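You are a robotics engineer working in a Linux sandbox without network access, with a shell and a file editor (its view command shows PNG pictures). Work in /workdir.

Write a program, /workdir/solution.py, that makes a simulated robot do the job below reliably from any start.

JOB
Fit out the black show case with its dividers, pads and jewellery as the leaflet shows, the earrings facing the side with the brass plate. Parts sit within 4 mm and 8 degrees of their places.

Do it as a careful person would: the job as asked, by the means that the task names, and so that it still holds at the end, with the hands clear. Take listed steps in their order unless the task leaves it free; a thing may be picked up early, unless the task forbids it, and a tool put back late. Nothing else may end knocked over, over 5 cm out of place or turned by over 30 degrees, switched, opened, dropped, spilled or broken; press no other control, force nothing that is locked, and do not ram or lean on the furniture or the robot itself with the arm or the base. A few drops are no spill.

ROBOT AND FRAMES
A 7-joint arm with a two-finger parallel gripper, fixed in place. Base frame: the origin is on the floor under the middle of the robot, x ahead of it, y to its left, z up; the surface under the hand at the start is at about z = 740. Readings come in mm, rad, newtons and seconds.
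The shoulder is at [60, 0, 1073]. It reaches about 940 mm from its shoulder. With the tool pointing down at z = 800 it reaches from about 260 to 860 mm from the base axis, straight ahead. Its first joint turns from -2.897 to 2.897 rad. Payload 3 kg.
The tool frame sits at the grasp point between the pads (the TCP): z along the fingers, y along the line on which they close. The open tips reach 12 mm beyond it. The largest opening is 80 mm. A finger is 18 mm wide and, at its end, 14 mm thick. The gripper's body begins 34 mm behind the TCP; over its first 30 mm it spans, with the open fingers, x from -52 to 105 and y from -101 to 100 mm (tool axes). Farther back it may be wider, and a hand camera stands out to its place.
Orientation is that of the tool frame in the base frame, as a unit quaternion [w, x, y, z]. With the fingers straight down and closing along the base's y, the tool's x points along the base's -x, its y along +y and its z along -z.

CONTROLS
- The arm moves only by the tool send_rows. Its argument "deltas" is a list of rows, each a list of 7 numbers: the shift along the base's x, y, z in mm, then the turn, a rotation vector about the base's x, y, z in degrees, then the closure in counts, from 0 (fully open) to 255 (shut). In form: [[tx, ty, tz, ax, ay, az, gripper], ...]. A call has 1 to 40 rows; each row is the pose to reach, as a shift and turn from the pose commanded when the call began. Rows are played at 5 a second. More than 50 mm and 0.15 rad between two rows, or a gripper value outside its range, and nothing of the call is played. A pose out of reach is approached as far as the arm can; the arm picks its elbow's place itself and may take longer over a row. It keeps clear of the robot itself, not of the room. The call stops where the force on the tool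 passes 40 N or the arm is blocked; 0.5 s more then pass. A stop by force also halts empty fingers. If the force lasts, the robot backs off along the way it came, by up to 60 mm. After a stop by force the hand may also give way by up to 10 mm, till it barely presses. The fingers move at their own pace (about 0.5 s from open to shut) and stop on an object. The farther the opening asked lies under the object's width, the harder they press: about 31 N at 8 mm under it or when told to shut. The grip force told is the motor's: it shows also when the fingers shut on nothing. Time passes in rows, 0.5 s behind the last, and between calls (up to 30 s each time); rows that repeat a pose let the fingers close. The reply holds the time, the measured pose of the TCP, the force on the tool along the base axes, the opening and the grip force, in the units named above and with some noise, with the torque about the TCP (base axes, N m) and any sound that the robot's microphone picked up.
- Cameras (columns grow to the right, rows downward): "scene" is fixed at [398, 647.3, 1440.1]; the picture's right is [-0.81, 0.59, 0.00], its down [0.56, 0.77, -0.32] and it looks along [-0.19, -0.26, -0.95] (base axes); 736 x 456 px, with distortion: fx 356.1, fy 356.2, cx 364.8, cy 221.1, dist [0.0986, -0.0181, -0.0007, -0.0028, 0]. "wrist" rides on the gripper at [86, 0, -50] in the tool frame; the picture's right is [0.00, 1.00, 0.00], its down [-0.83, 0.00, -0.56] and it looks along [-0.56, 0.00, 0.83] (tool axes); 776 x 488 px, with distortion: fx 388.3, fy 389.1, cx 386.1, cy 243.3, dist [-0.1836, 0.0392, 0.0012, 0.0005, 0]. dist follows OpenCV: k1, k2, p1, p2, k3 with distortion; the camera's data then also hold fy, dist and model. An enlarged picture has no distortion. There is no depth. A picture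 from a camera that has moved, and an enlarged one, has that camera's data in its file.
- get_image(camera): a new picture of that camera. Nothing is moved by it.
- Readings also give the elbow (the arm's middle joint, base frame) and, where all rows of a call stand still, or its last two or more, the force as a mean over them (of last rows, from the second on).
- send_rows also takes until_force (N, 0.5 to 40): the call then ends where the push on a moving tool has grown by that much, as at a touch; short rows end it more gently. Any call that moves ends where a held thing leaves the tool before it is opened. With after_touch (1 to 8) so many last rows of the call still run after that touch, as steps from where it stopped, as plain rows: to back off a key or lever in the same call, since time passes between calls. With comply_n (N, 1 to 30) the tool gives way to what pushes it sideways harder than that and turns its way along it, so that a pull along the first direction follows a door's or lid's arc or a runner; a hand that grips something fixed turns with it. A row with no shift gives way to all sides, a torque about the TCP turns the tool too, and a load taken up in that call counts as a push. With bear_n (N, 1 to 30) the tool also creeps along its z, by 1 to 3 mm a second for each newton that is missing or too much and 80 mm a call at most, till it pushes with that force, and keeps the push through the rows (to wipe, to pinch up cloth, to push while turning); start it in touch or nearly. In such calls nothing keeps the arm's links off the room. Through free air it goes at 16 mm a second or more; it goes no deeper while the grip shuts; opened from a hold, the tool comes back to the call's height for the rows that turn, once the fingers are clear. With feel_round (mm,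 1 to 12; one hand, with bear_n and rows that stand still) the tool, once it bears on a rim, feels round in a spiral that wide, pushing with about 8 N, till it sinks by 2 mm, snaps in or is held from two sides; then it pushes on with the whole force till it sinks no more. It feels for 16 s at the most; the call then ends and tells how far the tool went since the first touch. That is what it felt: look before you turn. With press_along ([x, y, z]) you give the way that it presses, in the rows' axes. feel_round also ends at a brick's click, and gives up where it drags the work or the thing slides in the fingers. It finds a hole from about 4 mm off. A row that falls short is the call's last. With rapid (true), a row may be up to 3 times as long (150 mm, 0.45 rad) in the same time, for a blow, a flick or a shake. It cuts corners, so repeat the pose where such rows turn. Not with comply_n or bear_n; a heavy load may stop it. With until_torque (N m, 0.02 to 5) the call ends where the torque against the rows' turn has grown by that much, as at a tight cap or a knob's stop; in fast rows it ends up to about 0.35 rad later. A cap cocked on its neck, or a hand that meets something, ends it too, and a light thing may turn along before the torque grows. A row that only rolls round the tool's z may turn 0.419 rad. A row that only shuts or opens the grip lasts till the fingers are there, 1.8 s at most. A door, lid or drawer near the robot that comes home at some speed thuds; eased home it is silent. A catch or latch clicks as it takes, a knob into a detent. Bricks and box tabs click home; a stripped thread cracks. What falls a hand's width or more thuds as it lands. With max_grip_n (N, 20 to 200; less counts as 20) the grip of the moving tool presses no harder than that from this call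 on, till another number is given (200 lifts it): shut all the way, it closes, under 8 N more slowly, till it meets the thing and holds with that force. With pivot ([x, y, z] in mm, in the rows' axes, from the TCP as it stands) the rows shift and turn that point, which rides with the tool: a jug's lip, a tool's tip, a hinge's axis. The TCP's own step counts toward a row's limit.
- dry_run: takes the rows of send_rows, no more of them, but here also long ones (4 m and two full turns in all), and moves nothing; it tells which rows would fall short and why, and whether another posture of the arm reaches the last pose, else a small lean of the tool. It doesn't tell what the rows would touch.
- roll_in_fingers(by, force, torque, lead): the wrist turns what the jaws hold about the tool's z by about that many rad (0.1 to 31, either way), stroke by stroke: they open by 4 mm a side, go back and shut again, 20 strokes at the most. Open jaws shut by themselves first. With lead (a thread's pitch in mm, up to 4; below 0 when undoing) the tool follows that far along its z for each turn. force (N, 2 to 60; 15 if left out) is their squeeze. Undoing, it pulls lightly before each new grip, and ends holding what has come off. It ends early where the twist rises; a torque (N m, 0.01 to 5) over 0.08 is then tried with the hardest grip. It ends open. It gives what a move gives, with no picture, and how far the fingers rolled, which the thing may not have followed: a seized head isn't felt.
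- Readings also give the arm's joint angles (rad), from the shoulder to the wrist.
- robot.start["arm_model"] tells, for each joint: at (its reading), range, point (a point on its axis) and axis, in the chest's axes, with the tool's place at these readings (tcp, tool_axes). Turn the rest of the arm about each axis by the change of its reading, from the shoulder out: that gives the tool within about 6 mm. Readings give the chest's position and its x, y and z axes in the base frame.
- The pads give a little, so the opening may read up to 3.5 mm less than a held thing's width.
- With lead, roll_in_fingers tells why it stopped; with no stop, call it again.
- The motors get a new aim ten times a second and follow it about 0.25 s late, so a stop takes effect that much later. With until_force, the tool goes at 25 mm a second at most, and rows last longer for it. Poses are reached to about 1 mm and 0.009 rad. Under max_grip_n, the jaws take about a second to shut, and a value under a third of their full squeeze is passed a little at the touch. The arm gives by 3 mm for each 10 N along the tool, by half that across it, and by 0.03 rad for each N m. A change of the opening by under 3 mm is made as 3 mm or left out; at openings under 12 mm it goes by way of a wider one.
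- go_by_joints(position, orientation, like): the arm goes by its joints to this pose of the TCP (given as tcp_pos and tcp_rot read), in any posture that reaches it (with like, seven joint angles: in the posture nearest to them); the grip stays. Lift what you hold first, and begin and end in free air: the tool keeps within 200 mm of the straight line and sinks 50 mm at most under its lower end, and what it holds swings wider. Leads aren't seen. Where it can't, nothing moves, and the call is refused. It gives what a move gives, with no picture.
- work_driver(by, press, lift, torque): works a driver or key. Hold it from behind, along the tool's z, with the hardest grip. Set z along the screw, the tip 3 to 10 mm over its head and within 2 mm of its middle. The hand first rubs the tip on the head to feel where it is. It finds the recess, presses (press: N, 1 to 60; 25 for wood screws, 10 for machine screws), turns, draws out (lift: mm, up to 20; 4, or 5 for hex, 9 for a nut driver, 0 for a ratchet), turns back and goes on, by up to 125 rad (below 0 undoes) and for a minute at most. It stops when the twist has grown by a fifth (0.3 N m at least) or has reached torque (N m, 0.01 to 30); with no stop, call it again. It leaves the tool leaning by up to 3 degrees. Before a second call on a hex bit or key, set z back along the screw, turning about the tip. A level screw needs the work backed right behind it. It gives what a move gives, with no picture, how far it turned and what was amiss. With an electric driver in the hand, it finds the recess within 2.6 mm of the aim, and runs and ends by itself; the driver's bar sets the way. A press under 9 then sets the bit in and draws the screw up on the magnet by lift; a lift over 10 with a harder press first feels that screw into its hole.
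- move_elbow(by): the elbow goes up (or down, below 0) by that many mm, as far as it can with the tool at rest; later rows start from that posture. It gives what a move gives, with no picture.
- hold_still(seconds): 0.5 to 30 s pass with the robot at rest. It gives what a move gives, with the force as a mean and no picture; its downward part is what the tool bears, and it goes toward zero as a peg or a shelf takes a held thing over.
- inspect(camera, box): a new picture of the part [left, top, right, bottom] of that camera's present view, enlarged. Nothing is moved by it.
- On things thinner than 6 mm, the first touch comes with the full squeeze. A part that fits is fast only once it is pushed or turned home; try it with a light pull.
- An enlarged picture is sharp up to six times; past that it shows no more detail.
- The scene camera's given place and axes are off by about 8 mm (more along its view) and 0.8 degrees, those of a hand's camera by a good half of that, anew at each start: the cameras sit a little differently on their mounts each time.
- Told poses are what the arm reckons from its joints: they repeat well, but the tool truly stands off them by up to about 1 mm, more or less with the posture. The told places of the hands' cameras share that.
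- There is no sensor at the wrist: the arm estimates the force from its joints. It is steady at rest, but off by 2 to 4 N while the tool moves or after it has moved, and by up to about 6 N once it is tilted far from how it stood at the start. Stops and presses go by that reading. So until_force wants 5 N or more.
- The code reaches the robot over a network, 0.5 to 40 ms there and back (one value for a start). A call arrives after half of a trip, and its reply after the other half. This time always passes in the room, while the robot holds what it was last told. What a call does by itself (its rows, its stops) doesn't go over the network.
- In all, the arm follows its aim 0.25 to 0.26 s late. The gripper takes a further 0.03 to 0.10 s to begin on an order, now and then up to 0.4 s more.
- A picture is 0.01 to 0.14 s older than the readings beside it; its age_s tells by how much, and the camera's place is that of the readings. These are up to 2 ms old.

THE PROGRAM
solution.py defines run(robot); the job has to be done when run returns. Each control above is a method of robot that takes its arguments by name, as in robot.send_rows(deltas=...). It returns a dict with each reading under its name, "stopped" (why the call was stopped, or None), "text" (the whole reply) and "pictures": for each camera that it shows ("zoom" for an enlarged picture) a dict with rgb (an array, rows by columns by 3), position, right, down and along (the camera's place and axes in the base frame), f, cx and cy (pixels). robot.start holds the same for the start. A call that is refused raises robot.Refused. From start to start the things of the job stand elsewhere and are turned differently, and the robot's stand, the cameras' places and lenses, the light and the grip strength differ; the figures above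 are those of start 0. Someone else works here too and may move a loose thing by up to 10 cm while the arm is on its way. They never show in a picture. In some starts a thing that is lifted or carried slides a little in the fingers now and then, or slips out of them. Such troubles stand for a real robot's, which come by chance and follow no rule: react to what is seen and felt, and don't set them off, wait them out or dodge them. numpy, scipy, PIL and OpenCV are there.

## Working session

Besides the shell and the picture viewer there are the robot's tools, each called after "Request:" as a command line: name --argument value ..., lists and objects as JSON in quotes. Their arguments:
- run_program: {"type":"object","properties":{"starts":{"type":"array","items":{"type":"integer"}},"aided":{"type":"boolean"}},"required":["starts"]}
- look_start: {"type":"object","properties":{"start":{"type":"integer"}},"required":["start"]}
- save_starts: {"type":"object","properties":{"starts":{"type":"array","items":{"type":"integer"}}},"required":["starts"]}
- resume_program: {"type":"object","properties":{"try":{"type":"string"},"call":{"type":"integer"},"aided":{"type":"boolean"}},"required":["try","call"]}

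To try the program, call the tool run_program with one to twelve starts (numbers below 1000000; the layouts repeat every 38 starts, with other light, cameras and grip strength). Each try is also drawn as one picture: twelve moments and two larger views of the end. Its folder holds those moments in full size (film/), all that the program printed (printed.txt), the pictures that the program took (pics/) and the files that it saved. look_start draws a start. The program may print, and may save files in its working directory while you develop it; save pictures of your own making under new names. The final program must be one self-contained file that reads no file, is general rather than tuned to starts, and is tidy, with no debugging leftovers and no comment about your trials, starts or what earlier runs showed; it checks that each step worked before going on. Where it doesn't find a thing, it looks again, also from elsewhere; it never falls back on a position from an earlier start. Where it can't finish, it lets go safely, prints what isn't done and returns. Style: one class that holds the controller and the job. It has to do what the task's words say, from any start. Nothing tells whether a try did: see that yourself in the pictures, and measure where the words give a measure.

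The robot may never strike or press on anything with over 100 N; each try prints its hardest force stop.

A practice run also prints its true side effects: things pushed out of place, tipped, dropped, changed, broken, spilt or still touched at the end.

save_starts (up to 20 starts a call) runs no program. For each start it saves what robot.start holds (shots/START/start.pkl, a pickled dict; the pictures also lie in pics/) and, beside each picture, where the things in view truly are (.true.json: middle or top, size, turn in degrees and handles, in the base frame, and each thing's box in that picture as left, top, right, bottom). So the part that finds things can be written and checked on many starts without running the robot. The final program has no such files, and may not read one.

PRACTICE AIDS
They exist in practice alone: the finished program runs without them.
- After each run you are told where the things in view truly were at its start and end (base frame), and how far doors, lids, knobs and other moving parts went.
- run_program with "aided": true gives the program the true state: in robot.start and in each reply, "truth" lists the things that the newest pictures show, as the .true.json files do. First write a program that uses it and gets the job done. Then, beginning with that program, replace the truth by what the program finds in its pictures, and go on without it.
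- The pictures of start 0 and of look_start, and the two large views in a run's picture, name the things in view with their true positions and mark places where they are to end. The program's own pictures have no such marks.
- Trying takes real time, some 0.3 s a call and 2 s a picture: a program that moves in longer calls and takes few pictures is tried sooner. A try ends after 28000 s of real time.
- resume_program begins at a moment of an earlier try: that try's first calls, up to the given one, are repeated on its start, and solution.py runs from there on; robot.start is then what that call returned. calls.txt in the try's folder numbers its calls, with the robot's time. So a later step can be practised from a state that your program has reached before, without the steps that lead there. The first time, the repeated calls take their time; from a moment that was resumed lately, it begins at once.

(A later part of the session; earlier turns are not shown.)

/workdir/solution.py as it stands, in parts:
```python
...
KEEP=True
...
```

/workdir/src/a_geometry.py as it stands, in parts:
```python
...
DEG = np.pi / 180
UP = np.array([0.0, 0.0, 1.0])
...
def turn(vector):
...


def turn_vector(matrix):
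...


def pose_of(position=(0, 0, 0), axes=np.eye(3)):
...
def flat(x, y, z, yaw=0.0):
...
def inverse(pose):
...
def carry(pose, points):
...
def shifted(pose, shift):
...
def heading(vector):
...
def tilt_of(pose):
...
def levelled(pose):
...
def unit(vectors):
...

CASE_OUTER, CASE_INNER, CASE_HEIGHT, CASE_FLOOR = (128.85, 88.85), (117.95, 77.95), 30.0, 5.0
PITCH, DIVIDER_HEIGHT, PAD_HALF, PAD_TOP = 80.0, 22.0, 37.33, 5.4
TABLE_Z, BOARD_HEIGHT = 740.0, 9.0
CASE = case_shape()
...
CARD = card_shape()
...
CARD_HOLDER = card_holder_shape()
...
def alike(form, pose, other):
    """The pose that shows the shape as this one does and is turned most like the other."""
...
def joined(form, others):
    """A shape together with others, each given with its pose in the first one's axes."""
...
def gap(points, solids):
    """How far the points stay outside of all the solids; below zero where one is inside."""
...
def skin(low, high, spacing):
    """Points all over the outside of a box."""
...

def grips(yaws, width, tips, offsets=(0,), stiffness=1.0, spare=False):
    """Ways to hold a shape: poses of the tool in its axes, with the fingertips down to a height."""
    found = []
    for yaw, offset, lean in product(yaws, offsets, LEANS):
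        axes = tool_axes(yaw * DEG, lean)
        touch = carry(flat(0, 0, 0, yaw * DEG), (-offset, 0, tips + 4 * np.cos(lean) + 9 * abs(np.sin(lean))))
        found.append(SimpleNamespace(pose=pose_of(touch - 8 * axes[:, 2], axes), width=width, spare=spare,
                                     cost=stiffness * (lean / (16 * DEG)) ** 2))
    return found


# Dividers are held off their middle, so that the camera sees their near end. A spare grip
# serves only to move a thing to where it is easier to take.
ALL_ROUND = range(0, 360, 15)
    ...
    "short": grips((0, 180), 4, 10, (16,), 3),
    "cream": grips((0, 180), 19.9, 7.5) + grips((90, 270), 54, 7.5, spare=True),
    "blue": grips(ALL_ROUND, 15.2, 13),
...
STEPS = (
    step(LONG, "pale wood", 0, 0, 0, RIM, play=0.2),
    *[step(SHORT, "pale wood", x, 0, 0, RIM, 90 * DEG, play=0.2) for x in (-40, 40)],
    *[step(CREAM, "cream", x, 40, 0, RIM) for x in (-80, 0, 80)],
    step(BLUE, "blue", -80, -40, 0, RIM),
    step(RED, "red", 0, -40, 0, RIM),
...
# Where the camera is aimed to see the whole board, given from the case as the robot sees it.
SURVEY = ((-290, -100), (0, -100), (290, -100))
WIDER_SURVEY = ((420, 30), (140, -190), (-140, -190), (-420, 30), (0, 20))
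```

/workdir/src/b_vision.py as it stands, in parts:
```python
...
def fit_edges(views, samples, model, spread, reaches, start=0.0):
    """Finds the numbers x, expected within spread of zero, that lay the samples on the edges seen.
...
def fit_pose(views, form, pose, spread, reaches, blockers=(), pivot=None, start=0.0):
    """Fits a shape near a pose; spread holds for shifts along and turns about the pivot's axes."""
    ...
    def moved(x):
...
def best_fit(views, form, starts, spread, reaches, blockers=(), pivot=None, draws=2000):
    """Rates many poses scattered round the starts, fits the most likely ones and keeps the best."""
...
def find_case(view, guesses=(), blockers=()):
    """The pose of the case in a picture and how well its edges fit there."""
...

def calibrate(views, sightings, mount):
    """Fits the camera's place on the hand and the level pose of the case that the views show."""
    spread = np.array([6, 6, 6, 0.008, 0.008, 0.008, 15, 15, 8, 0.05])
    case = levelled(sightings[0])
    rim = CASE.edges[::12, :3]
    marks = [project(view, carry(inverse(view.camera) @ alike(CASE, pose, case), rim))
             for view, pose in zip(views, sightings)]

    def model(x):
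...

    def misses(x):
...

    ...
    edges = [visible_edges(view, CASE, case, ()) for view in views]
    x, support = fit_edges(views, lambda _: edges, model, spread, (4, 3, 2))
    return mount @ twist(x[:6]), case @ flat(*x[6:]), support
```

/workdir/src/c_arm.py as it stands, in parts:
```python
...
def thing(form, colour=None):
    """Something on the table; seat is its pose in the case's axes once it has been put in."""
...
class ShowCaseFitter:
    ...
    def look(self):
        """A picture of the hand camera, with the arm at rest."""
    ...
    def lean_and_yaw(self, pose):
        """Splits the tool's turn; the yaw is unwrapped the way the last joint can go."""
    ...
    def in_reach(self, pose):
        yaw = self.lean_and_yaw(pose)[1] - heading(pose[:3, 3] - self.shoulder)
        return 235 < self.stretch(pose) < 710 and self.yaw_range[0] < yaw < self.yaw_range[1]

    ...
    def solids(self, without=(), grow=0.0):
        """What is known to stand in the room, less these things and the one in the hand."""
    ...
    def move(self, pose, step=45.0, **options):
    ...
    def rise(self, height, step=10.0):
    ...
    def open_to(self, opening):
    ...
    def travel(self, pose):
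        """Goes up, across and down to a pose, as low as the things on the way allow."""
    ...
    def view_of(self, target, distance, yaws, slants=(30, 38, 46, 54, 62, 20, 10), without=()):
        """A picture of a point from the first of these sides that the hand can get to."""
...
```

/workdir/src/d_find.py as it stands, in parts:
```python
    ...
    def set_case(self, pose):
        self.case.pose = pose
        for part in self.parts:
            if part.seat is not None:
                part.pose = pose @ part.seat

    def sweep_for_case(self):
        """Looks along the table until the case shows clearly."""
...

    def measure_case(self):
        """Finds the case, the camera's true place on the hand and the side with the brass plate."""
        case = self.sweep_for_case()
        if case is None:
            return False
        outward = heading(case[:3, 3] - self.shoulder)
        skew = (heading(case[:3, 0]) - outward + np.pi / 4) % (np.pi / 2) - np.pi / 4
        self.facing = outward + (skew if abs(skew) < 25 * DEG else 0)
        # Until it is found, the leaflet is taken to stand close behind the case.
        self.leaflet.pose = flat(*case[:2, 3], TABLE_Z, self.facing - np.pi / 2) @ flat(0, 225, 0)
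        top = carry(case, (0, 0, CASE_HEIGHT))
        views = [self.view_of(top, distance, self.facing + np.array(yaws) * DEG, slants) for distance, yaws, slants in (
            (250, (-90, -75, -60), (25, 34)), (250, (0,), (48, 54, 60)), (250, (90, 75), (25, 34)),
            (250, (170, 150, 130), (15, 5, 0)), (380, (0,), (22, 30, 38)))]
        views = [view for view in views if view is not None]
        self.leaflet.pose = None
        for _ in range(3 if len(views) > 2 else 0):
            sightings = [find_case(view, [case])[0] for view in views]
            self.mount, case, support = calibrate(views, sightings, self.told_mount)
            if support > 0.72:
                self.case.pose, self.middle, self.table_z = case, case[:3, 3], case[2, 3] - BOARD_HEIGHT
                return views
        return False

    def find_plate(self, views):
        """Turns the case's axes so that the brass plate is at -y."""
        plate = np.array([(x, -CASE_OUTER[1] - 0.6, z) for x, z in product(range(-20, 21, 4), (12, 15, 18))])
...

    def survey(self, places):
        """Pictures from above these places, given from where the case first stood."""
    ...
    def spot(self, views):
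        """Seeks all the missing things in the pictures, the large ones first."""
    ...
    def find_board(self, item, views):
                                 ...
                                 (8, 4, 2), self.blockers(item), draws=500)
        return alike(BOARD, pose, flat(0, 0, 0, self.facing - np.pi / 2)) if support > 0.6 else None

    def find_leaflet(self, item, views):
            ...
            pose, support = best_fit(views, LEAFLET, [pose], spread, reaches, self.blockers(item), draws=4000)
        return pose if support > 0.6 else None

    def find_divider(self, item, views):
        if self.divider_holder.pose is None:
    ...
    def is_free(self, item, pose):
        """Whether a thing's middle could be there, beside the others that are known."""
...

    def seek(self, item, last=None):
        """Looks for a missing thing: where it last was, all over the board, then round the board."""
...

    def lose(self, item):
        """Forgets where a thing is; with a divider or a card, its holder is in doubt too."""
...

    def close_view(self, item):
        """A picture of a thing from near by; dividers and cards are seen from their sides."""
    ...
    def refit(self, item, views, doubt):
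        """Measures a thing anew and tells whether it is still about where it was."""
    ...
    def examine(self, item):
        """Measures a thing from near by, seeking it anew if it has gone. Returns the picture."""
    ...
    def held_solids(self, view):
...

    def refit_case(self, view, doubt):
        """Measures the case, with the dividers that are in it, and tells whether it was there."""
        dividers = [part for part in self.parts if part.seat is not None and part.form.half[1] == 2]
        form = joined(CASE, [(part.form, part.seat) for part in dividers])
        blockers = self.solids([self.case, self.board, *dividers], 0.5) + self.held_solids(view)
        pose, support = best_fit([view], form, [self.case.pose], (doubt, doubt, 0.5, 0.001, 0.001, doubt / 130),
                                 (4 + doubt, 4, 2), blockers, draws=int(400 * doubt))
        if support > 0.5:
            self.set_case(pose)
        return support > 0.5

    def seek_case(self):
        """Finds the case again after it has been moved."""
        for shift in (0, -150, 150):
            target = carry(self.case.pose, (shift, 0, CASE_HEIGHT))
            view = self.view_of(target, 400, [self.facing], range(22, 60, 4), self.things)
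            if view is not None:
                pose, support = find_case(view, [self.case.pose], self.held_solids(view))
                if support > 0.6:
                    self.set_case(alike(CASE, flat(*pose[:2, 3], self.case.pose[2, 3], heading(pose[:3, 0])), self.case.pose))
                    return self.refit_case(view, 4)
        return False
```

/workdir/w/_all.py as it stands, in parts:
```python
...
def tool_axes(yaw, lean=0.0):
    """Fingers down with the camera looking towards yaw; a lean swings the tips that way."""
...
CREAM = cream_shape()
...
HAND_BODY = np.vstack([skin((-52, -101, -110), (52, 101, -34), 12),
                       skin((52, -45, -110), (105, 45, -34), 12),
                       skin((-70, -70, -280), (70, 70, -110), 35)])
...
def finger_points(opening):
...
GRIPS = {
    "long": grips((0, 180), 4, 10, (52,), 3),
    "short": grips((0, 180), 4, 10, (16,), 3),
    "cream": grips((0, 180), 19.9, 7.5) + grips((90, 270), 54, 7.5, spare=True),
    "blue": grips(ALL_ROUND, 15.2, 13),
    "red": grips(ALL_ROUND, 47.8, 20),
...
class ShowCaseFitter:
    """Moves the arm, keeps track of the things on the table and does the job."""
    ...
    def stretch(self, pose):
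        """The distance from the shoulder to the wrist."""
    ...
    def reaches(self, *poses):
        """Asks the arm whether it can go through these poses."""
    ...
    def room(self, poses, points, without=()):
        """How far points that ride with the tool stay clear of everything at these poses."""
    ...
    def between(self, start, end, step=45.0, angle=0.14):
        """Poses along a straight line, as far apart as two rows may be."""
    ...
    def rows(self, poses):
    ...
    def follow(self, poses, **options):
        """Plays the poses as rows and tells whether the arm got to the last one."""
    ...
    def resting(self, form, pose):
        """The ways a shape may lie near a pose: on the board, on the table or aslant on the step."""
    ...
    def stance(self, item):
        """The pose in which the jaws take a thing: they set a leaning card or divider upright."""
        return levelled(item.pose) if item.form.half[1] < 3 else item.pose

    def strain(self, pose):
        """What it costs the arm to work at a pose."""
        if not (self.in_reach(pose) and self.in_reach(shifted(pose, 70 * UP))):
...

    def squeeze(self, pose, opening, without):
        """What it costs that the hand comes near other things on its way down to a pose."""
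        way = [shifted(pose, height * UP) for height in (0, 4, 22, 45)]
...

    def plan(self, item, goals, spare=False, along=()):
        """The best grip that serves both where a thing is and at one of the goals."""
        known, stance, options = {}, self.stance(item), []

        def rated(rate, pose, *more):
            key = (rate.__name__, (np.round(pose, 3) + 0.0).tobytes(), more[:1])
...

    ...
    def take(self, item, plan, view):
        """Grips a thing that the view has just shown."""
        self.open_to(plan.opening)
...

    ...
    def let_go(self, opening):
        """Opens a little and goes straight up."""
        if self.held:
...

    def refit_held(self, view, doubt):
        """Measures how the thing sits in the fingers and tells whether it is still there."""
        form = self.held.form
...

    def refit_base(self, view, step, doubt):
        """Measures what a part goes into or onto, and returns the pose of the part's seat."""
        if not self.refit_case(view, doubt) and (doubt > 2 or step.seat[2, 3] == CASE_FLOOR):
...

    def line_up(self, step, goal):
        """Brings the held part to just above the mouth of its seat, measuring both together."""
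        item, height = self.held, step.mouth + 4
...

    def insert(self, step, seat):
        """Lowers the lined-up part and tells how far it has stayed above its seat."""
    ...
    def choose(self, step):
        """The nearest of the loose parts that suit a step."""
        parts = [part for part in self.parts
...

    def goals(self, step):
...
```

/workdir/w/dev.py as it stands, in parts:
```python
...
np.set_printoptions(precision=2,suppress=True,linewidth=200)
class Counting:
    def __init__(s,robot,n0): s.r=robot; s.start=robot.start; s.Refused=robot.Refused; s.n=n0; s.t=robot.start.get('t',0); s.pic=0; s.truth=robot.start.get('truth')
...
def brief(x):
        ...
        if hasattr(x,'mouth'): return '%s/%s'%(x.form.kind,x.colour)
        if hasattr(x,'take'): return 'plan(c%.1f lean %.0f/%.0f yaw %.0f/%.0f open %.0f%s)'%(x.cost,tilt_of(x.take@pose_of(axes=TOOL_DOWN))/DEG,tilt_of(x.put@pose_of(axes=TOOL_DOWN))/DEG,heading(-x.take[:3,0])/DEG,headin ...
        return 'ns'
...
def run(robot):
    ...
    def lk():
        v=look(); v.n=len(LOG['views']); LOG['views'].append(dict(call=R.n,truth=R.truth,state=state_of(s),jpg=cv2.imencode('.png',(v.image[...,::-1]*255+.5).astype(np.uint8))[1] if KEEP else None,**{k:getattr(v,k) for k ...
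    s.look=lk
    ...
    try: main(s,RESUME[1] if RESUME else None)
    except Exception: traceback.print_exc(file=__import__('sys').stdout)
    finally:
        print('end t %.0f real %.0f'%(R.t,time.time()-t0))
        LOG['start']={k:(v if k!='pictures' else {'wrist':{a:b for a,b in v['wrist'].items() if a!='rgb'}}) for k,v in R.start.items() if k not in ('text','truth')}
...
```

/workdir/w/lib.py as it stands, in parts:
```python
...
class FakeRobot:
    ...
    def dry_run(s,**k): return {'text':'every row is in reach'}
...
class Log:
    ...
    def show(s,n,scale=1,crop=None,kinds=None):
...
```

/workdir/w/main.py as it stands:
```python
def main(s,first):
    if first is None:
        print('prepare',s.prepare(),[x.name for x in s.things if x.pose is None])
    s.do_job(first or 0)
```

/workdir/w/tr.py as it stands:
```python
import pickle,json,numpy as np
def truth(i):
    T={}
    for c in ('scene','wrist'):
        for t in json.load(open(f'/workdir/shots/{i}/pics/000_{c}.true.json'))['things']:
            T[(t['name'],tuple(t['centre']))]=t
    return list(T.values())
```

```bash
cd /workdir && sed -i 's/30.0, 5.0$/30.0, 7.0/' src/a_geometry.py && cat > w/world.py <<'E'
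from lib import *
from tr import truth
def world(i):
    T=truth(i); f=ShowCaseFitter(FakeRobot()); f.dev=lambda *a:None
    c=[t for t in T if 'case' in t['name']][0]; case=flat(*c['centre'][:2],749,c['yaw']*DEG); f.case.pose=case
    b=case if np.cos(heading(case[:3,1])-heading(case[:3,3]))>0 else case@flat(0,0,0,np.pi)
    f.board.pose=b@flat(0,-65,-9); f.facing=heading(b[:3,1]); f.middle=case[:3,3]
    f.leaflet.pose=b@flat(0,205,-9); f.divider_holder.pose=f.board.pose@flat(0,-110,9); f.card_holder.pose=f.board.pose@flat(280,115,9)
    used=[]
    for it in f.parts:
        key={'red':'red '}.get(it.form.kind,it.form.kind)
        ts=[t for t in T if key in t['name'].replace('earring','') and (it.form.turns in(2,4) or it.colour in t['name']) and not any(t is u for u in used)]
        if not ts: print('  (no truth for',it.name,')'); continue
        t=ts[0]; used.append(t); p=flat(*t['centre'][:2],t['centre'][2]-it.form.height/2,t['yaw']*DEG)
        if t['tilt']>5.5 and it.form.half[1]>3:
            ws=f.resting(it.form,p); p=min(ws,key=lambda w:abs(tilt_of(w)/DEG-t['tilt']))
            ax=unit(np.cross(UP,p[:3,2])); R=turn(ax*t['tilt']*DEG)@turn(UP*t['yaw']*DEG); p=pose_of(np.array(t['centre'])-R[:,2]*it.form.height/2,R)
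        it.pose=p
    return f
E
cat > w/t13.py <<'E'
import sys,time; sys.path.insert(0,'/workdir/w')
from world import *
for i in map(int,sys.argv[1:]):
    f=world(i); o=''; t0=time.time()
    for st in STEPS:
        it=f.choose(st)
        if it.pose is None: continue
        p=f.plan(it,f.goals(st)); r=np.hypot(*(it.pose[:3,3]-f.shoulder)[:2])
        if p is None: o+=' [%s NONE r%.0f t%.0f]'%(it.name,r,tilt_of(it.pose)/DEG)
        elif p.cost>4: o+=' [%s c%.0f r%.0f %.0f/%.0f]'%(it.name,p.cost,r,np.arccos(-p.take[2,2])/DEG,np.arccos(-p.put[2,2])/DEG)
        it.seat=st.seat if p is None else inverse(f.case.pose)@shifted(p.goal,-st.drop*UP); it.pose=f.case.pose@it.seat
    print(i,'case r%.0f'%np.hypot(*(f.case.pose[:3,3]-f.shoulder)[:2]),o,'%.0fs'%(time.time()-t0),flush=True)
E
export OMP_NUM_THREADS=1; python w/t13.py $(seq 0 18) > w/a.txt & sleep 2; python w/t13.py $(seq 19 37) > w/b.txt; wait; cat w/a.txt w/b.txt
```

```text
  (no truth for red )
0 case r676  [cream NONE r758 t0] [silver ring c7 r436 8/8] [teal card c4 r812 16/16] [pink card NONE r856 t0] 13s
  (no truth for red )
1 case r597  10s
  (no truth for red )
2 case r498  [pale wood short NONE r288 t0] 11s
  (no truth for red )
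3 case r619  [cream NONE r841 t8] 11s
  (no truth for red )
4 case r637  [cream NONE r702 t0] [pink card c14 r845 32/32] 13s
  (no truth for red )
5 case r581  [cream c5 r686 16/16] 11s
  (no truth for red )
6 case r617  [cream NONE r842 t0] 10s
  (no truth for red )
7 case r625  11s
  (no truth for red )
8 case r565  [cream NONE r660 t0] 10s
  (no truth for red )
9 case r591  10s
  (no truth for red )
10 case r682  [cream NONE r758 t0] [teal card c5 r818 16/16] [pink card NONE r862 t0] 9s
  (no truth for red )
11 case r681  [gold ring c5 r434 25/8] [silver ring c15 r834 24/24] [teal card NONE r836 t0] [pink card NONE r884 t0] 10s
  (no truth for red )
12 case r569  10s
  (no truth for red )
13 case r674  [cream NONE r803 t9] [silver ring c5 r426 25/8] [pink card c21 r852 40/40] 11s
  (no truth for red )
14 case r641  [pink card c14 r845 32/32] 11s
  (no truth for red )
15 case r682  [pink card c21 r844 40/40] 10s
  (no truth for red )
16 case r610  [cream c9 r785 18/24] 11s
  (no truth for red )
17 case r738  [cream c7 r801 16/16] [cream NONE r841 t0] [gold ring c9 r491 35/8] [pink card c21 r829 40/40] 10s
  (no truth for red )
18 case r570  [silver ring c7 r380 21/16] 10s
  (no truth for red )
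19 case r582  11s
  (no truth for red )
20 case r633  10s
  (no truth for red )
21 case r515  [pale wood short c17 r305 24/24] 10s
  (no truth for red )
22 case r515  [pale wood short c18 r304 24/24] [gold ring c19 r324 11/32] 11s
  (no truth for red )
23 case r619  [cream NONE r710 t0] 13s
  (no truth for red )
24 case r498  [pale wood short c17 r292 24/24] [gold bangle c9 r292 9/24] 11s
  (no truth for red )
25 case r574  11s
  (no truth for red )
26 case r580  [silver ring c6 r380 18/16] 12s
  (no truth for red )
27 case r569  10s
  (no truth for red )
28 case r566  10s
  (no truth for red )
29 case r668  [pink card c5 r814 16/16] 10s
  (no truth for red )
30 case r522  [cream c11 r704 19/24] 11s
  (no truth for red )
31 case r551  11s
  (no truth for red )
32 case r698  [teal card NONE r848 t0] [pink card NONE r895 t0] 10s
  (no truth for red )
33 case r613  [cream c11 r767 12/24] 10s
  (no truth for red )
34 case r584  11s
  (no truth for gold ring )
35 case r570  [cream c4 r651 8/8] 14s
  (no truth for red )
36 case r628  [cream NONE r774 t11] 10s
  (no truth for red )
37 case r678  [pink card c14 r840 32/32] 10s
```

```bash
cd /workdir && export OMP_NUM_THREADS=1 && cat > w/t14.py <<'E'
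import sys,time; sys.path.insert(0,'/workdir/w')
from world import *
print(sorted({t['name'] for i in range(38) for t in truth(i)}))
print([i for i in range(38) if any('red' in t['name'] for t in truth(i))])
for i in (0,4,8,10,23,36,30,33,13):
    f=world(i); B=inverse(f.board.pose)
    for it in f.parts:
        if it.form is not CREAM: continue
        o=[]
        for g in GRIPS['cream']:
            if g.spare: continue
            take=it.pose@g.pose
            if f.strain(take)<np.inf:
                way=[shifted(take,h*UP) for h in (0,4,22,45)]
                o.append('%.0f:%.0f/%.0f/%.0f'%(np.arccos(-take[2,2])/DEG,f.room(way[:1],finger_points(27),[it]),f.room(way,HAND_BODY,[it]),f.room(way,HAND_BODY,[it,f.leaflet])))
        if f.plan(it,f.goals(STEPS[4])) is None: print(i,(B@it.pose)[:2,3],round(heading((B@it.pose)[:3,0])/DEG),o)
E
python w/t14.py
```

```text
['black earring card', 'black show case', 'blue finger pad', 'cream slotted pad', 'gold band ring', 'long divider', 'narrow gold bangle', 'narrow silver bangle', 'pink earring card', 'red drum pad', 'short divider', 'silver band ring', 'teal earring card']
[35]
  (no truth for red )
0 [-207.18  149.15] -165 ['0:7/-28/23', '8:7/-33/9', '8:7/-23/28', '16:7/-37/-3', '16:7/-16/21', '24:7/-41/-5', '24:7/-8/13', '32:7/-41/-5', '32:7/0/7', '40:7/6/6', '0:7/-28/23', '8:7/-23/21', '8:7/-33/17', '16:7/-16/6', '16:7/-37/9', '24:7/-8/-0', '24:7/-41/2', '32:7/-4/-4', '32:7/-41/-5', '40:7/-10/-10']
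  (no truth for red )
4 [-214.25  147.73] 12 ['0:7/-26/23', '8:7/-21/21', '8:7/-30/17', '16:7/-14/6', '16:7/-35/9', '24:7/-7/-4', '24:7/-39/2', '32:7/-4/-4', '32:7/-40/-1', '40:7/-10/-10', '40:7/-40/-5', '0:7/-26/23', '8:7/-30/9', '8:7/-21/28', '16:7/-35/-5', '16:7/-14/23', '24:7/-39/-5', '24:7/-7/21', '32:7/-40/-5', '32:7/2/15', '40:7/-40/-10', '40:7/8/10']
  (no truth for red )
8 [-209.3   141.37] 163 ['0:7/-14/23', '8:7/-11/9', '8:7/-12/28', '16:7/-9/-2', '16:7/-14/21', '24:7/-6/-5', '24:7/-11/13', '32:7/-7/-5', '32:7/-13/5', '40:7/-12/-10', '40:7/-11/-0']
  (no truth for red )
10 [-216.33  141.85] 1 ['0:7/-14/34', '8:7/-11/21', '8:7/-18/27', '16:7/-9/6', '16:7/-21/21', '24:7/-6/-2', '24:7/-25/17', '32:7/-4/-4', '32:7/-29/12', '40:7/-30/5', '0:7/-14/23', '8:7/-18/9', '8:7/-11/30', '16:7/-21/-1', '16:7/-9/27', '24:7/-25/-5', '24:7/-6/23', '32:7/-29/-5', '32:7/-4/18', '40:7/-30/-10']
  (no truth for red )
23 [-192.33  141.37] 4 ['0:7/-16/23', '8:7/-12/21', '8:7/-20/17', '16:7/-10/6', '16:7/-23/9', '24:7/-9/-1', '24:7/-27/2', '32:7/-6/-4', '32:7/-32/-5', '40:7/-10/-10', '40:7/-32/-5', '0:7/-16/23', '8:7/-20/9', '8:7/-12/29', '16:7/-23/-5', '16:7/-10/28', '24:7/-27/-5', '24:7/-9/23', '32:7/-32/-5', '32:7/-6/18', '40:7/-32/-10', '40:7/-6/9']
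  (no truth for red )
36 [-301.23  176.32] -2 ['26:9/-15/20', '33:9/-21/12', '26:9/-15/9', '33:9/-21/-4', '41:9/-30/-19']
  (no truth for red )
  (no truth for red )
  (no truth for red )
13 [-299.81  179.48] 118 ['9:8/-4/17', '17:8/-2/3', '24:8/-3/-3', '32:8/-4/-4', '9:8/-4/26', '17:8/-2/22', '24:8/-2/19', '32:8/-2/12']
```

```bash
cd /workdir && for d in runs/011_* runs/012*; do echo $d $(stat -c '%y' $d/solution.py | cut -c12-19) $(stat -c '%y' $d/printed.txt | cut -c12-19) $(stat -c '%y' $d/pics | cut -c12-19) $(tail -1 $d/calls.txt) $(ls $d/pics | wc -l); done; du -sh runs; df -h /workdir | tail -1; nproc; free -g
```

```text
runs/011_start38 21:32:16 21:32:16 21:32:52 42 62.5 s get_image 32
runs/011_start41 21:31:54 21:31:55 21:32:41 54 78.0 s get_image 40
runs/011_start42 21:31:55 21:31:55 21:32:44 54 80.7 s get_image 40
runs/011_start44 21:31:55 21:31:55 21:32:36 48 68.8 s get_image 36
runs/011_start49 21:31:54 21:31:55 21:32:31 42 62.5 s get_image 32
runs/011_start54 21:32:16 21:32:17 21:33:03 54 80.7 s get_image 40
runs/011_start60 21:32:05 21:32:06 21:32:43 42 63.1 s get_image 32
runs/011_start62 21:32:06 21:32:06 21:32:47 48 68.6 s get_image 36
runs/011_start64 21:32:05 21:32:06 21:32:53 54 81.8 s get_image 40
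runs/011_start70 21:32:06 21:32:06 21:32:53 54 81.2 s get_image 40
runs/012_start2 22:25:45 22:28:13 22:28:13 102 150.6 s get_image 54
730M	runs
/dev/vda        252G  2.5G   79G   4% /
2
               total        used        free      shared  buff/cache   available
Mem:               3           0           3           0           0           3
Swap:              0           0           0
```

```bash
cd /workdir && cat > w/main_x.py <<'E'
def main(s,first):
    s.follow(s.between(s.aim,pose_of((420,0,900),tool_axes(0))))
    for yaw in (-90,0,90):
      for az in (0,40):
        for z in (775,820,860,900):
            o=[]
            for r in range(330,170,-10):
                p=pose_of((60+r*np.cos(az*DEG),r*np.sin(az*DEG),z),tool_axes((yaw+az)*DEG))
                q=pose_of((60+400*np.cos(az*DEG),400*np.sin(az*DEG),z),tool_axes((yaw+az)*DEG))
                if not s.reaches(q,p):
                    t=s.robot.dry_run(deltas=s.rows(s.between(s.aim,q,300,.8)+[p]))['text']
                    print(yaw,az,z,'fails at r',r,'stretch %.0f'%s.stretch(p),t[:150].replace('\n',' ') if z==820 and az==0 else ''); break
            else: print(yaw,az,z,'all')
E
python w/build.py --main w/main_x.py
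```

```text
(no output)
```

Request:
run_program --starts '[2]' --aided true

```text
start 2: the program ran to its end; ended at 9 s after 262 calls; force stops 0; side effects: none; picture: runs/013_start2/film.png
truly, at the start (base frame, mm): black show case middle [558.0, 7.0, 764.0], turned -90.0 degrees; long divider middle [418.0, 8.0, 765.0], turned -90.0 degrees; short divider middle [383.0, 8.0, 765.0], turned -90.0 degrees; short divider middle [348.0, 8.0, 765.0], turned -90.0 degrees; cream slotted pad middle [615.0, 204.0, 758.0], turned 149.0 degrees; pink earring card middle [602.0, -358.0, 785.0], turned -90.0 degrees; cream slotted pad middle [605.0, 317.0, 758.0], turned -90.0 degrees; black earring card middle [603.0, -188.0, 785.0], turned -90.0 degrees; cream slotted pad middle [483.0, 219.0, 758.0], turned -91.0 degrees; teal earring card middle [602.0, -273.0, 785.0], turned -90.0 degrees; blue finger pad middle [480.0, 393.0, 770.0], turned 177.0 degrees; gold band ring middle [372.0, 199.0, 753.0], turned -101.0 degrees; narrow gold bangle middle [335.0, 302.0, 755.0], turned 78.0 degrees; blue finger pad middle [468.0, -172.0, 770.0], turned 2.0 degrees; silver band ring middle [534.0, -249.0, 753.0], turned -104.0 degrees; narrow silver bangle middle [395.0, -322.0, 755.0], turned 38.0 degrees
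truly, at the end (base frame, mm): black show case middle [558.0, 7.0, 764.0], turned -90.0 degrees; long divider middle [418.0, 8.0, 765.0], turned -90.0 degrees; short divider middle [383.0, 8.0, 765.0], turned -90.0 degrees; short divider middle [348.0, 8.0, 765.0], turned -90.0 degrees; cream slotted pad middle [615.0, 204.0, 758.0], turned 149.0 degrees; pink earring card middle [602.0, -358.0, 785.0], turned -90.0 degrees; cream slotted pad middle [605.0, 317.0, 758.0], turned -90.0 degrees; black earring card middle [603.0, -188.0, 785.0], turned -90.0 degrees; cream slotted pad middle [483.0, 219.0, 758.0], turned -91.0 degrees; teal earring card middle [602.0, -273.0, 785.0], turned -90.0 degrees; blue finger pad middle [480.0, 393.0, 770.0], turned 177.0 degrees; gold band ring middle [372.0, 199.0, 753.0], turned -101.0 degrees; narrow gold bangle middle [335.0, 302.0, 755.0], turned 78.0 degrees; blue finger pad middle [468.0, -172.0, 770.0], turned 2.0 degrees; silver band ring middle [534.0, -249.0, 753.0], turned -104.0 degrees; narrow silver bangle middle [395.0, -322.0, 755.0], turned 38.0 degrees
-90 0 775 fails at r 200 stretch 145 
-90 0 820 fails at r 240 stretch 159 would fall short: row 3 (row 3: joint 4 at its end (1 is at the shoulder); short by 11.0 mm and 0.0 rad; another posture of the arm reaches the last p
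-90 0 860 fails at r 250 stretch 162 
-90 0 900 fails at r 250 stretch 166 
-90 40 775 fails at r 200 stretch 145 
-90 40 820 fails at r 250 stretch 169 
-90 40 860 fails at r 270 stretch 182 
-90 40 900 fails at r 270 stretch 185 
0 0 775 fails at r 200 stretch 145 
0 0 820 fails at r 240 stretch 159 would fall short: row 2 (row 2: joint 4 at its end (1 is at the shoulder); short by 11.0 mm and 0.0 rad; another posture of the arm reaches the last p
0 0 860 fails at r 250 stretch 162 
0 0 900 fails at r 250 stretch 166 
0 40 775 fails at r 200 stretch 145 
0 40 820 fails at r 250 stretch 169 
0 40 860 fails at r 270 stretch 182 
0 40 900 fails at r 270 stretch 185 
90 0 775 fails at r 200 stretch 145 
90 0 820 fails at r 240 stretch 159 would fall short: row 3 (row 3: joint 4 at its end (1 is at the shoulder); short by 11.0 mm and 0.0 rad; another posture of the arm reaches the last p
90 0 860 fails at r 250 stretch 162 
90 0 900 fails at r 250 stretch 166 
90 40 775 fails at r 200 stretch 145 
90 40 820 fails at r 250 stretch 169 
90 40 860 fails at r 270 stretch 182 
90 40 900 fails at r 270 stretch 185 
end t 2 real 38
```

```bash
cd /workdir && python - <<'E'
import re
def sub(path,a,b,n=1):
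    s=open(path).read(); assert s.count(a)>=1,(path,a); open(path,'w').write(s.replace(a,b) if n==0 else s.replace(a,b,n))
A='src/a_geometry.py'
sub(A,'def grips(yaws, width, tips, offsets=(0,), stiffness=1.0, spare=False):','def grips(yaws, width, tips, offsets=(0,), stiffness=1.0, drop=0.0):')
sub(A,'''width=width, spare=spare,
                                     cost=stiffness * (lean / (16 * DEG)) ** 2))''','''width=width, drop=drop,
                                     cost=stiffness * (lean / (16 * DEG)) ** 2 + drop / 3))''')
sub(A,'''# Dividers are held off their middle, so that the camera sees their near end. A spare grip
# serves only to move a thing to where it is easier to take.''','''# Dividers are held off their middle, so that the camera sees their near end. Round the ends of
# a cream pad's bars the fingers don't fit into its cell, so it is let go a little above its seat.''')
sub(A,'grips((90, 270), 54, 7.5, spare=True)','grips((90, 270), 54, 11, drop=14)')
B='src/b_vision.py'
sub(B,'''def calibrate(views, sightings, mount):
    """Fits the camera's place on the hand and the level pose of the case that the views show."""''','''def calibrate(views, sightings, mount):
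    """Fits the camera's place on the hand and the level pose of the case that the views show.

    The sightings are the poses of the case in the first of the views.
    """''')
sub(B,'x, support = fit_edges(views, lambda _: edges, model, spread, (4, 3, 2))','x, support = fit_edges(views, lambda _: edges, model, spread, (6, 4, 3, 2))')
C='src/c_arm.py'
sub(C,'235 < self.stretch','195 < self.stretch')
D='src/d_find.py'
s=open(D).read()
a=s.index('    def measure_case(self):'); b=s.index('    def find_plate(')
s=s[:a]+'''    def measure_case(self):
        """Finds the case and the camera's true place on the hand. Returns the pictures it took."""
        case = self.sweep_for_case()
        if case is None:
            return None
        outward = heading(case[:3, 3] - self.shoulder)
        skew = (heading(case[:3, 0]) - outward + np.pi / 4) % (np.pi / 2) - np.pi / 4
        self.facing, self.middle = outward + (skew if abs(skew) < 25 * DEG else 0), case[:3, 3]
        # Until it is found, the leaflet is taken to stand close behind the case.
        self.leaflet.pose = flat(*case[:2, 3], TABLE_Z, self.facing - np.pi / 2) @ flat(0, 225, 0)
        near = [self.view_of(carry(case, (0, 0, CASE_HEIGHT)), 250, self.facing + np.array(yaws) * DEG, slants)
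                for yaws, slants in (((-90, -75, -60), (25, 34)), ((0,), (48, 54, 60)),
                                     ((90, 75), (25, 34)), ((170, 150, 130), (15, 5, 0)))]
        near, overhead = [view for view in near if view is not None], self.survey(SURVEY)
        if len(near) < 2 or len(overhead) < 2:
            return None
        sightings = [find_case(view, [case])[0] for view in (*near, overhead[0])]
        mount, case, support = calibrate(near + overhead, sightings, self.told_mount)
        if support < 0.7:
            return None
        self.mount, self.case.pose, self.table_z = mount, case, case[2, 3] - BOARD_HEIGHT
        for view in near + overhead:
            view.camera = view.tool @ mount
        return near, overhead

'''+s[b:]
open(D,'w').write(s)
sub(A,'SURVEY = ((-290, -100), (0, -100), (290, -100))','SURVEY = ((0, -100), (290, -100), (-290, -100))')
sub(D,'''self.facing - np.pi / 2)) if support > 0.6 else None''','''self.facing - np.pi / 2)) if support > 0.42 else None''')
sub(D,'''        return pose if support > 0.6 else None

    def find_divider''','''        return pose if support > 0.45 else None

    def find_divider''')
s=open(D).read()
a=s.index('    def seek(self'); b=s.index('    def lose(')
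s=s[:a]+'''    def take_stock(self, places):
        """Finds the loose things anew; what doesn't show stays where it was thought to be."""
        views = self.survey(places)
        loose = [item for item in self.things[3:] if item.seat is None and item is not self.held]
        former = [item.pose for item in loose]
        for item in loose:
            item.pose = None
        self.spot(views)
        for item, pose in zip(loose, former):
            if item.pose is None and pose is not None and self.is_free(item, pose):
                item.pose = pose

    def seek(self, item, last=None):
        """Looks for a missing thing: where it last was, all over the board, then round the board."""
        if last is not None:
            view = self.view_of(last[:3, 3], 380, [self.facing], range(22, 60, 4), self.things)
            self.spot([] if view is None else [view])
        if item.pose is None:
            self.take_stock(SURVEY)
        if item.pose is None:
            self.spot(self.survey(WIDER_SURVEY))
        return item.pose is not None

'''+s[b:]
a=s.index('    def refit_case(self'); 
s=s[:a]+'''    def refit_case(self, view, doubt):
        """Measures the case, with the dividers that are in it: its pose as this view shows it."""
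        dividers = [part for part in self.parts if part.seat is not None and part.form.half[1] == 2]
        form = joined(CASE, [(part.form, part.seat) for part in dividers])
        blockers = self.solids([self.case, self.board, *dividers], 0.5) + self.held_solids(view)
        pose, support = best_fit([view], form, [self.case.pose], (doubt, doubt, 0.5, 0.001, 0.001, doubt / 130),
                                 (4 + doubt, 4, 2), blockers, draws=int(400 * doubt))
        if support < 0.5:
            return None
        self.set_case(pose)
        return pose

    def seek_case(self):
        """Finds the case again after it has been moved."""
        for shift in (0, -150, 150):
            target = carry(self.case.pose, (shift, 0, CASE_HEIGHT))
            view = self.view_of(target, 400, [self.facing], range(22, 60, 4), self.things)
            if view is not None:
                pose, support = find_case(view, [self.case.pose], self.held_solids(view))
                if support > 0.5:
                    self.set_case(alike(CASE, pose, self.case.pose))
                    return self.refit_case(view, 4) is not None
        return False
'''
s=s.replace('''        self.case.pose = pose
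        for part in self.parts:
            if part.seat is not None:
                part.pose = pose @ part.seat
''','''        self.case.pose = flat(*pose[:2, 3], self.table_z + BOARD_HEIGHT, heading(pose[:3, 0]))
        for part in self.parts:
            if part.seat is not None:
                part.pose = self.case.pose @ part.seat
''')
open(D,'w').write(s)
E
cat > src/e_job.py <<'E'

    # ------------------------------------------------------------ choosing a grip

    def stance(self, item):
        """The pose in which the jaws take a thing: they set a leaning card or divider upright."""
        return levelled(item.pose) if item.form.half[1] < 3 else item.pose

    def strain(self, pose):
        """What it costs the arm to work at a pose."""
        if not (self.in_reach(pose) and self.in_reach(shifted(pose, 70 * UP))):
            return np.inf
        lean, yaw = self.lean_and_yaw(pose)
        return ((np.linalg.norm(lean) / (16 * DEG)) ** 2 + max(0.0, self.stretch(pose) - 685) ** 2 / 300
                + 0.1 * abs(yaw - heading(pose[:3, 3] - self.shoulder) - 0.5) ** 2)

    def squeeze(self, pose, opening, without):
        """What it costs that the hand comes near other things on its way down to a pose."""
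        way = [shifted(pose, height * UP) for height in (0, 4, 22, 45)]
        fingers = finger_points(opening)
        floor, beside = self.room(way[:1], fingers, without), self.room(way[1:], fingers, without)
        body = self.room(way, HAND_BODY, without) if floor > 0.6 and beside > 1.5 else 0
        return max(0.0, 5.5 - beside) ** 2 / 3 + max(0.0, 16 - body) ** 2 / 25 if body > 6 else np.inf

    def plan(self, item, goals, step=None, along=()):
        """The best grip that serves both where a thing is and at one of the goals.

        With a step, the goals are its seat in the case. along names what moves with the thing.
        """
        known, stance, options = {}, self.stance(item), []

        def rated(rate, pose, *more):
            key = (rate.__name__, (np.round(pose, 3) + 0.0).tobytes(), more[:1])
            if key not in known:
                known[key] = rate(pose, *more)
            return known[key]

        for grip, goal in product(GRIPS[item.form.kind], goals):
            drop = max(step.drop, grip.drop) if step else 0.0
            take, put = stance @ grip.pose, shifted(goal, drop * UP) @ grip.pose
            cost = grip.cost + rated(self.strain, take) + rated(self.strain, put)
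            if cost < np.inf:
                options.append(SimpleNamespace(cost=cost + 0.1 * (2 - take[:3, 0] @ put[:3, 0]), grip=grip,
                                               goal=goal, drop=drop, take=take, put=put))
        plans = []
        for plan in sorted(options, key=lambda option: option.cost):
            if len(plans) > 3 and plan.cost > min(other.cost for other in plans) + 1:
                break
            width = plan.grip.width
            extra, plan.opening = min((rated(self.squeeze, plan.take, width + 2 * play, [item]) + 1.5 - play / 4,
                                       width + 2 * play) for play in (6, 3.5))
            if extra < np.inf:
                plan.cost += extra + rated(self.squeeze, plan.put, width + 5, [item, *along])
                plan.opening += 8 * (item.form is CARD)
                plans += [plan] * int(plan.cost < np.inf)
        for plan in sorted(plans, key=lambda plan: plan.cost)[:12]:
            high_take, high_put = shifted(plan.take, 70 * UP), shifted(plan.put, 70 * UP)
            if self.reaches(high_take, plan.take, high_take, high_put, plan.put):
                return plan
        return None

    # ------------------------------------------------------------ taking and putting

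    def take(self, item, plan, view):
        """Grips a thing that the view has just shown."""
        self.open_to(plan.opening)
        if not self.travel(shifted(plan.take, 42 * UP)):
            return False
        near = self.look()
        if not (self.is_there(item, near) and self.refit(item, [view, near], 1.5)):
            return False
        if not self.move(self.stance(item) @ plan.grip.pose, 5, until_force=7):
            self.rise(45)
            self.take_stock(SURVEY)
            return False
        self.open_to(0)
        if not self.grips(plan):
            self.let_go(plan.opening)
            return False
        self.held, self.hold = item, inverse(plan.grip.pose)
        return True

    def grips(self, plan):
        """Whether the jaws stand as far apart as the thing is wide."""
        return max(plan.grip.width - 5, 0.4) < self.opening < plan.grip.width + 3.5

    def is_there(self, item, view):
        spread = (1.5, 1.5, 1.5, 0.02, 0.02, 0.02)
        return fit_pose([view], item.form, item.pose, spread, (6, 4, 2), self.blockers(item))[1] > 0.4

    def let_go(self, opening):
        """Opens a little and goes straight up."""
        if self.held:
            self.held.pose, self.held = self.tool @ self.hold, None
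        self.open_to(opening)
        self.rise(45)

    def refit_held(self, view, doubt):
        """Measures how the thing sits in the fingers and tells whether it is still there."""
        form = self.held.form
        spin = 0.04 * doubt if form.turns == 4 else 0.01
        spread = (doubt, 0.6, doubt, 0.012, 0.025 * doubt, spin)
        pose, support = best_fit([view], form, [view.tool @ self.hold], spread, (8, 4, 2), (), view.tool,
                                 int(500 * doubt))
        if support > 0.4:
            self.hold = inverse(view.tool) @ pose
        return support > 0.4

    def refit_base(self, view, step, doubt):
        """Measures what a part goes into or onto, and returns the pose of the part's seat."""
        case, height = self.refit_case(view, doubt), step.seat[2, 3] - CASE_FLOOR
        if not height:
            return None if case is None else case @ step.seat
        pad = next(part for part in self.parts if part.seat is not None and part.form.half[0] == PAD_HALF
                   and np.hypot(*(part.seat - step.seat)[:2, 3]) < 10)
        pose, support = fit_pose([view], pad.form, pad.pose, (0.7, 0.7, 0.5, 0.003, 0.003, 0.01), (4, 3, 2),
                                 self.blockers(pad) + self.held_solids(view))
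        self.dev("pad", support, (inverse(pad.pose) @ pose)[:3, 3])
        if support < 0.45 and case is None:
            return None
        return alike(pad.form, pose if support > 0.45 else pad.pose, self.case.pose) @ flat(0, 0, height)

    def line_up(self, step, spin):
        """Brings the held part to just above the mouth of its seat, measuring both together."""
        item, height = self.held, step.mouth + 4
        corners = np.array([(x, y, 0) for x, y in product(*zip(-item.form.half, item.form.half))])
        if not self.travel(shifted(self.case.pose @ step.seat @ spin, (height + 32) * UP) @ inverse(self.hold)):
            return None
        for attempt in range(7):
            view = self.look()
            if not (self.refit_held(view, 1.5) or self.refit_held(view, 8)):
                return None
            seat = self.refit_base(view, step, 4 if attempt == 0 else 1)
            if seat is None:
                self.seek_case()
                return None
            now = view.tool @ self.hold
            wanted = shifted(levelled(seat @ spin), height * UP)
            if not item.form.turns:
                wanted = alike(item.form, wanted, now)
            miss = carry(wanted, corners) - carry(now, corners)
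            self.dev("miss", (miss @ wanted[:3, :3])[[0, 3]])
            if np.abs(miss[:, :2]).max() < step.play + 0.05 * attempt and np.abs(miss[:, 2]).max() < 1.2:
                break
            # The joints stick; come in the same way each time, so that the arm's error repeats.
            aim = wanted @ inverse(now) @ (self.aim if attempt else view.tool)
            aside = pose_of(aim[:3, 3] + turn(UP * heading(aim[:3, 3])) @ (1.5, 2.5, 5), turn(UP * 0.03) @ aim[:3, :3])
            if not self.follow(self.between(self.aim, aside, 10) + [aside] + [shifted(aim, k * UP) for k in (3, 1.5, 0)]):
                return None
        return seat

    def insert(self, step, plan, seat):
        """Lowers the lined-up part to its seat; where it catches, it is rubbed round a little."""
        def height():
            return (self.tool @ self.hold)[2, 3] - seat[2, 3]

        start, end = self.aim, plan.drop or -1.5
        for radius in (0, 0, 1.0, 1.7):
            if radius:
                self.follow([shifted(self.aim, turn(UP * angle) @ (radius, 0, -0.6))
                             for angle in np.arange(12) * np.pi / 5] + [shifted(self.aim, -0.6 * UP)])
            levels = [height()]
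            while levels[-1] > end:
                levels.append(max(levels[-1] - (3 if end + 4 < levels[-1] < step.mouth - 3 else 1.3), end))
            self.follow([shifted(self.aim, (level - levels[0]) * UP) for level in levels], until_force=6)
            self.dev("insert", radius, height(), self.force)
            if not self.grips(plan):
                return False
            if height() < plan.drop + 2.2:
                return True
        self.move(shifted(self.aim, (start[2, 3] - self.aim[2, 3]) * UP), 3)
        return False

    def put_in(self, step, plan):
        """Carries the held part to its seat and leaves it there."""
        spin = inverse(self.case.pose @ step.seat) @ plan.goal
        self.rise(14, 3)
        for _ in range(4):
            seat = self.line_up(step, spin) if self.grips(plan) else None
            if seat is not None and self.insert(step, plan, seat):
                self.let_go(plan.grip.width + 5)
                return True
        self.put_down(plan, plan.take)
        return False

    def put_down(self, plan, pose):
        """Sets the held thing down with the tool at a pose; one that has slipped out is lost."""
        item = self.held
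        if self.grips(plan) and self.travel(shifted(pose, 25 * UP)):
            self.move(shifted(pose, -UP), 3, until_force=6)
        held = self.grips(plan)
        self.let_go(plan.opening)
        if not held:
            self.slipped(item)
        return held

    def slipped(self, item):
        raise RuntimeError("slipped " + item.name)

    def check_seat(self, item, step):
        """Looks at a part that has been put in, and notes its seat if it sits there."""
        goal = alike(item.form, self.case.pose @ step.seat, item.pose)
        item.pose = goal
        view = self.close_view(item)
        if view is None or self.refit_case(view, 3) is None and not self.seek_case():
            return False
        goal = alike(item.form, self.case.pose @ step.seat, goal)
        tips = np.minimum(2 / item.form.half[::-1], 0.05)
        item.pose, support = best_fit([view], item.form, [goal], (1, 1, 2, *tips, 0.02), (6, 4, 2), self.blockers(item))
        middle = (0, 0, item.form.height / 2)
        shift = np.linalg.norm(carry(item.pose, middle) - carry(goal, middle))
        angle = np.linalg.norm(turn_vector(inverse(goal) @ alike(item.form, item.pose, goal)))
        self.dev("seat", carry(inverse(goal), carry(item.pose, middle)) - middle, angle / DEG, support)
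        if support < 0.4 or shift > 3.5 or angle > 7 * DEG:
            return False
        item.seat = inverse(self.case.pose) @ goal
        return True

    # ------------------------------------------------------------ getting at awkward things

    def slide_card_holder(self, shifts):
        """Slides the card holder, with its cards, to the first that can be done of these shifts from its home."""
        holder = self.card_holder
        for _ in range(3):
            view = self.examine(holder)
            if view is None:
                return False
            home = holder.pose if self.holder_home is None else alike(CARD_HOLDER, self.holder_home, holder.pose)
            cards = [part for part in self.parts if part.form is CARD and part.seat is None and part.pose is not None]
            goals = [shifted(home, shift) for shift in shifts]
            plans = (self.plan(holder, [goal], along=cards) for goal in goals if self.is_clear(holder, goal, cards))
            plan = next(filter(None, plans), None)
            if plan is None:
                return False
            if self.take(holder, plan, view):
                self.holder_home, start = home, self.tool
                self.move(plan.put, 8, until_force=12)
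                for card in cards:
                    card.pose = self.tool @ inverse(start) @ card.pose
                self.let_go(plan.opening)
                if np.linalg.norm((holder.pose - plan.goal)[:2, 3]) < 8:
                    return self.examine(holder) is not None
        return False

    def is_clear(self, item, pose, along=()):
        """Whether a thing has room to stand at a pose."""
        points = carry(pose, skin((*-item.form.half, 4), (*item.form.half, 8), 8))
        return gap(points, self.solids([item, self.board, *along])) > 8

    def bring_nearer(self, item, view):
        """Moves a part that no grip serves to an easier place; a card goes with its holder."""
        if item.form is CARD:
            return self.slide_card_holder([-way * self.board.pose[:3, 1] for way in (140, 100, 60)])
        places = [self.board.pose @ flat(x, y, BOARD_HEIGHT) for x, y in product((-260, -150, 150, 260), (-90, 0))]
        goals = [place @ flat(0, 0, 0, yaw * DEG) for place in places if self.is_clear(item, place)
                 for yaw in range(0, 360, 90)]
        plan = self.plan(item, goals)
        if plan is not None and self.take(item, plan, view):
            self.rise(14, 3)
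            self.put_down(plan, plan.put)
        return plan is not None

    # ------------------------------------------------------------ the job

    def choose(self, step):
        """The nearest of the loose parts that suit a step."""
        parts = [part for part in self.parts
                 if part.form is step.form and part.colour == step.colour and part.seat is None]
        return min(parts, key=lambda part: np.inf if part.pose is None
                   else np.hypot(*(part.pose[:3, 3] - self.shoulder)[:2]))

    def goals(self, step):
        count = step.form.turns or len(ALL_ROUND)
        return [self.case.pose @ step.seat @ flat(0, 0, 0, 2 * np.pi * k / count) for k in range(count)]

    def fit_part(self, step):
        item, may_move = self.choose(step), True
        for _ in range(6):
            view = self.examine(item)
            if view is None:
                return False
            plan = self.plan(item, self.goals(step), step)
            if may_move and (plan is None or item.form is CARD and plan.cost > 6):
                may_move = False
                self.bring_nearer(item, view)
            elif plan is None:
                return False
            elif self.take(item, plan, view) and self.put_in(step, plan):
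                if self.check_seat(item, step):
                    return True
                raise RuntimeError("not seated")
        return False

    def prepare(self):
        """Finds the case, its front and the things round it."""
        for _ in range(3):
            views = self.measure_case()
            if views:
                guess, self.leaflet.pose = self.leaflet.pose, None
                self.spot(views[1])
                self.leaflet.pose = guess if self.leaflet.pose is None else self.leaflet.pose
                if self.board.pose is not None and self.find_plate(views[0] + views[1]):
                    return True
        return False

    def do_job(self, first=0):
        for step in STEPS[first:]:
            if not self.fit_part(step):
                return False
        if self.holder_home is not None:
            self.slide_card_holder([np.zeros(3)])
        return True
E
sed -i "s/' spare'\*x.grip.spare/' drop%.0f'%x.drop*(x.drop>0)/" w/dev.py
sed -i "s/key={'red':'red '}.get(it.form.kind,it.form.kind)/key={'red':'drum'}.get(it.form.kind,it.form.kind)/" w/world.py
sed -i "s/p=f.plan(it,f.goals(st));/p=f.plan(it,f.goals(st),st);/; s/shifted(p.goal,-st.drop\*UP)/p.goal/" w/t13.py
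export OMP_NUM_THREADS=1; python w/t13.py $(seq 0 18) > w/a.txt & sleep 2; python w/t13.py $(seq 19 37) > w/b.txt; wait; cat w/a.txt w/b.txt | grep '\['
```

```text
0 case r676  [cream c7 r758 8/8] [silver ring c7 r436 8/8] [teal card c4 r812 16/16] [pink card NONE r856 t0] 14s
3 case r619  [cream c24 r841 32/40] 11s
4 case r637  [cream c6 r702 8/8] [pink card c14 r845 32/32] 12s
5 case r581  [cream c5 r686 16/16] 11s
6 case r617  [cream NONE r842 t0] 10s
8 case r565  [cream c5 r660 0/0] 11s
10 case r682  [cream c6 r758 0/0] [teal card c5 r818 16/16] [pink card NONE r862 t0] 9s
11 case r681  [gold ring c5 r434 25/8] [silver ring c15 r834 24/24] [teal card NONE r836 t0] [pink card NONE r884 t0] 11s
13 case r674  [cream NONE r803 t9] [silver ring c5 r426 25/8] [pink card c21 r852 40/40] 12s
14 case r641  [pink card c14 r845 32/32] 11s
15 case r682  [pink card c21 r844 40/40] 10s
16 case r610  [cream c9 r785 18/24] 12s
17 case r738  [cream c6 r801 8/8] [cream c12 r841 24/24] [gold ring c9 r491 35/8] [pink card c21 r829 40/40] 9s
18 case r570  [silver ring c7 r380 21/16] 9s
22 case r515  [gold ring c6 r324 20/16] 10s
23 case r619  [cream c5 r710 0/0] 13s
24 case r498  [gold bangle c4 r292 3/16] 11s
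26 case r580  [silver ring c5 r380 26/8] 12s
29 case r668  [pink card c5 r814 16/16] 10s
30 case r522  [cream c11 r704 19/24] 12s
32 case r698  [teal card NONE r848 t0] [pink card NONE r895 t0] 11s
33 case r613  [cream c11 r767 12/24] 11s
35 case r570  [cream c4 r651 8/8] 14s
36 case r628  [cream c11 r774 5/16] 10s
37 case r678  [pink card c14 r840 32/32] 10s
```

```bash
cd /workdir && python - <<'E'
s=open('w/dev.py').read()
s=s.replace("class Counting:","_F=open('dev.txt','w',buffering=1); say=print\ndef print(*a,**k): say(*a,file=_F)\nclass Counting:")
s=s.replace("except Exception: traceback.print_exc(file=__import__('sys').stdout)","except Exception as e: traceback.print_exc(file=_F); say('EXC',repr(e))")
s=s.replace("        print('end t %.0f real %.0f'%(R.t,time.time()-t0))","        print('end t %.0f real %.0f'%(R.t,time.time()-t0)); say('seated',sum(p.seat is not None for p in s.parts),'real %.0f'%(time.time()-t0))")
s=s.replace("jpg=cv2.imencode('.png',(v.image[...,::-1]*255+.5).astype(np.uint8))[1] if KEEP else None","jpg=cv2.imencode('.jpg',(v.image[...,::-1]*255+.5).astype(np.uint8),[cv2.IMWRITE_JPEG_QUALITY,97,cv2.IMWRITE_JPEG_SAMPLING_FACTOR,cv2.IMWRITE_JPEG_SAMPLING_FACTOR_444])[1] if KEEP else None")
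open('w/dev.py','w').write(s)
E
cat > w/main.py <<'E'
def main(s,first):
    if first is None:
        print('prepare',s.prepare(),[x.name for x in s.things if x.pose is None])
    try: s.do_job(first or 0)
    except RuntimeError:
        p=s.tool[:3,3].copy(); p[2]=760
        s.view_of(p,300,[s.facing],range(22,60,4),s.things); s.survey(SURVEY); raise
E
ls runs/012_start2/pics | head -4; du -sh runs/012_start2/*; python w/build.py --loud "measure_case examine plan take line_up refit_held check_seat bring_nearer slide_card_holder"
```

```text
000_scene.json
000_scene.png
000_wrist.json
000_wrist.png
4.0K	runs/012_start2/calls.txt
3.2M	runs/012_start2/film
1.5M	runs/012_start2/film.png
14M	runs/012_start2/log.pkl
15M	runs/012_start2/pics
4.0K	runs/012_start2/printed.txt
72K	runs/012_start2/solution.py
```

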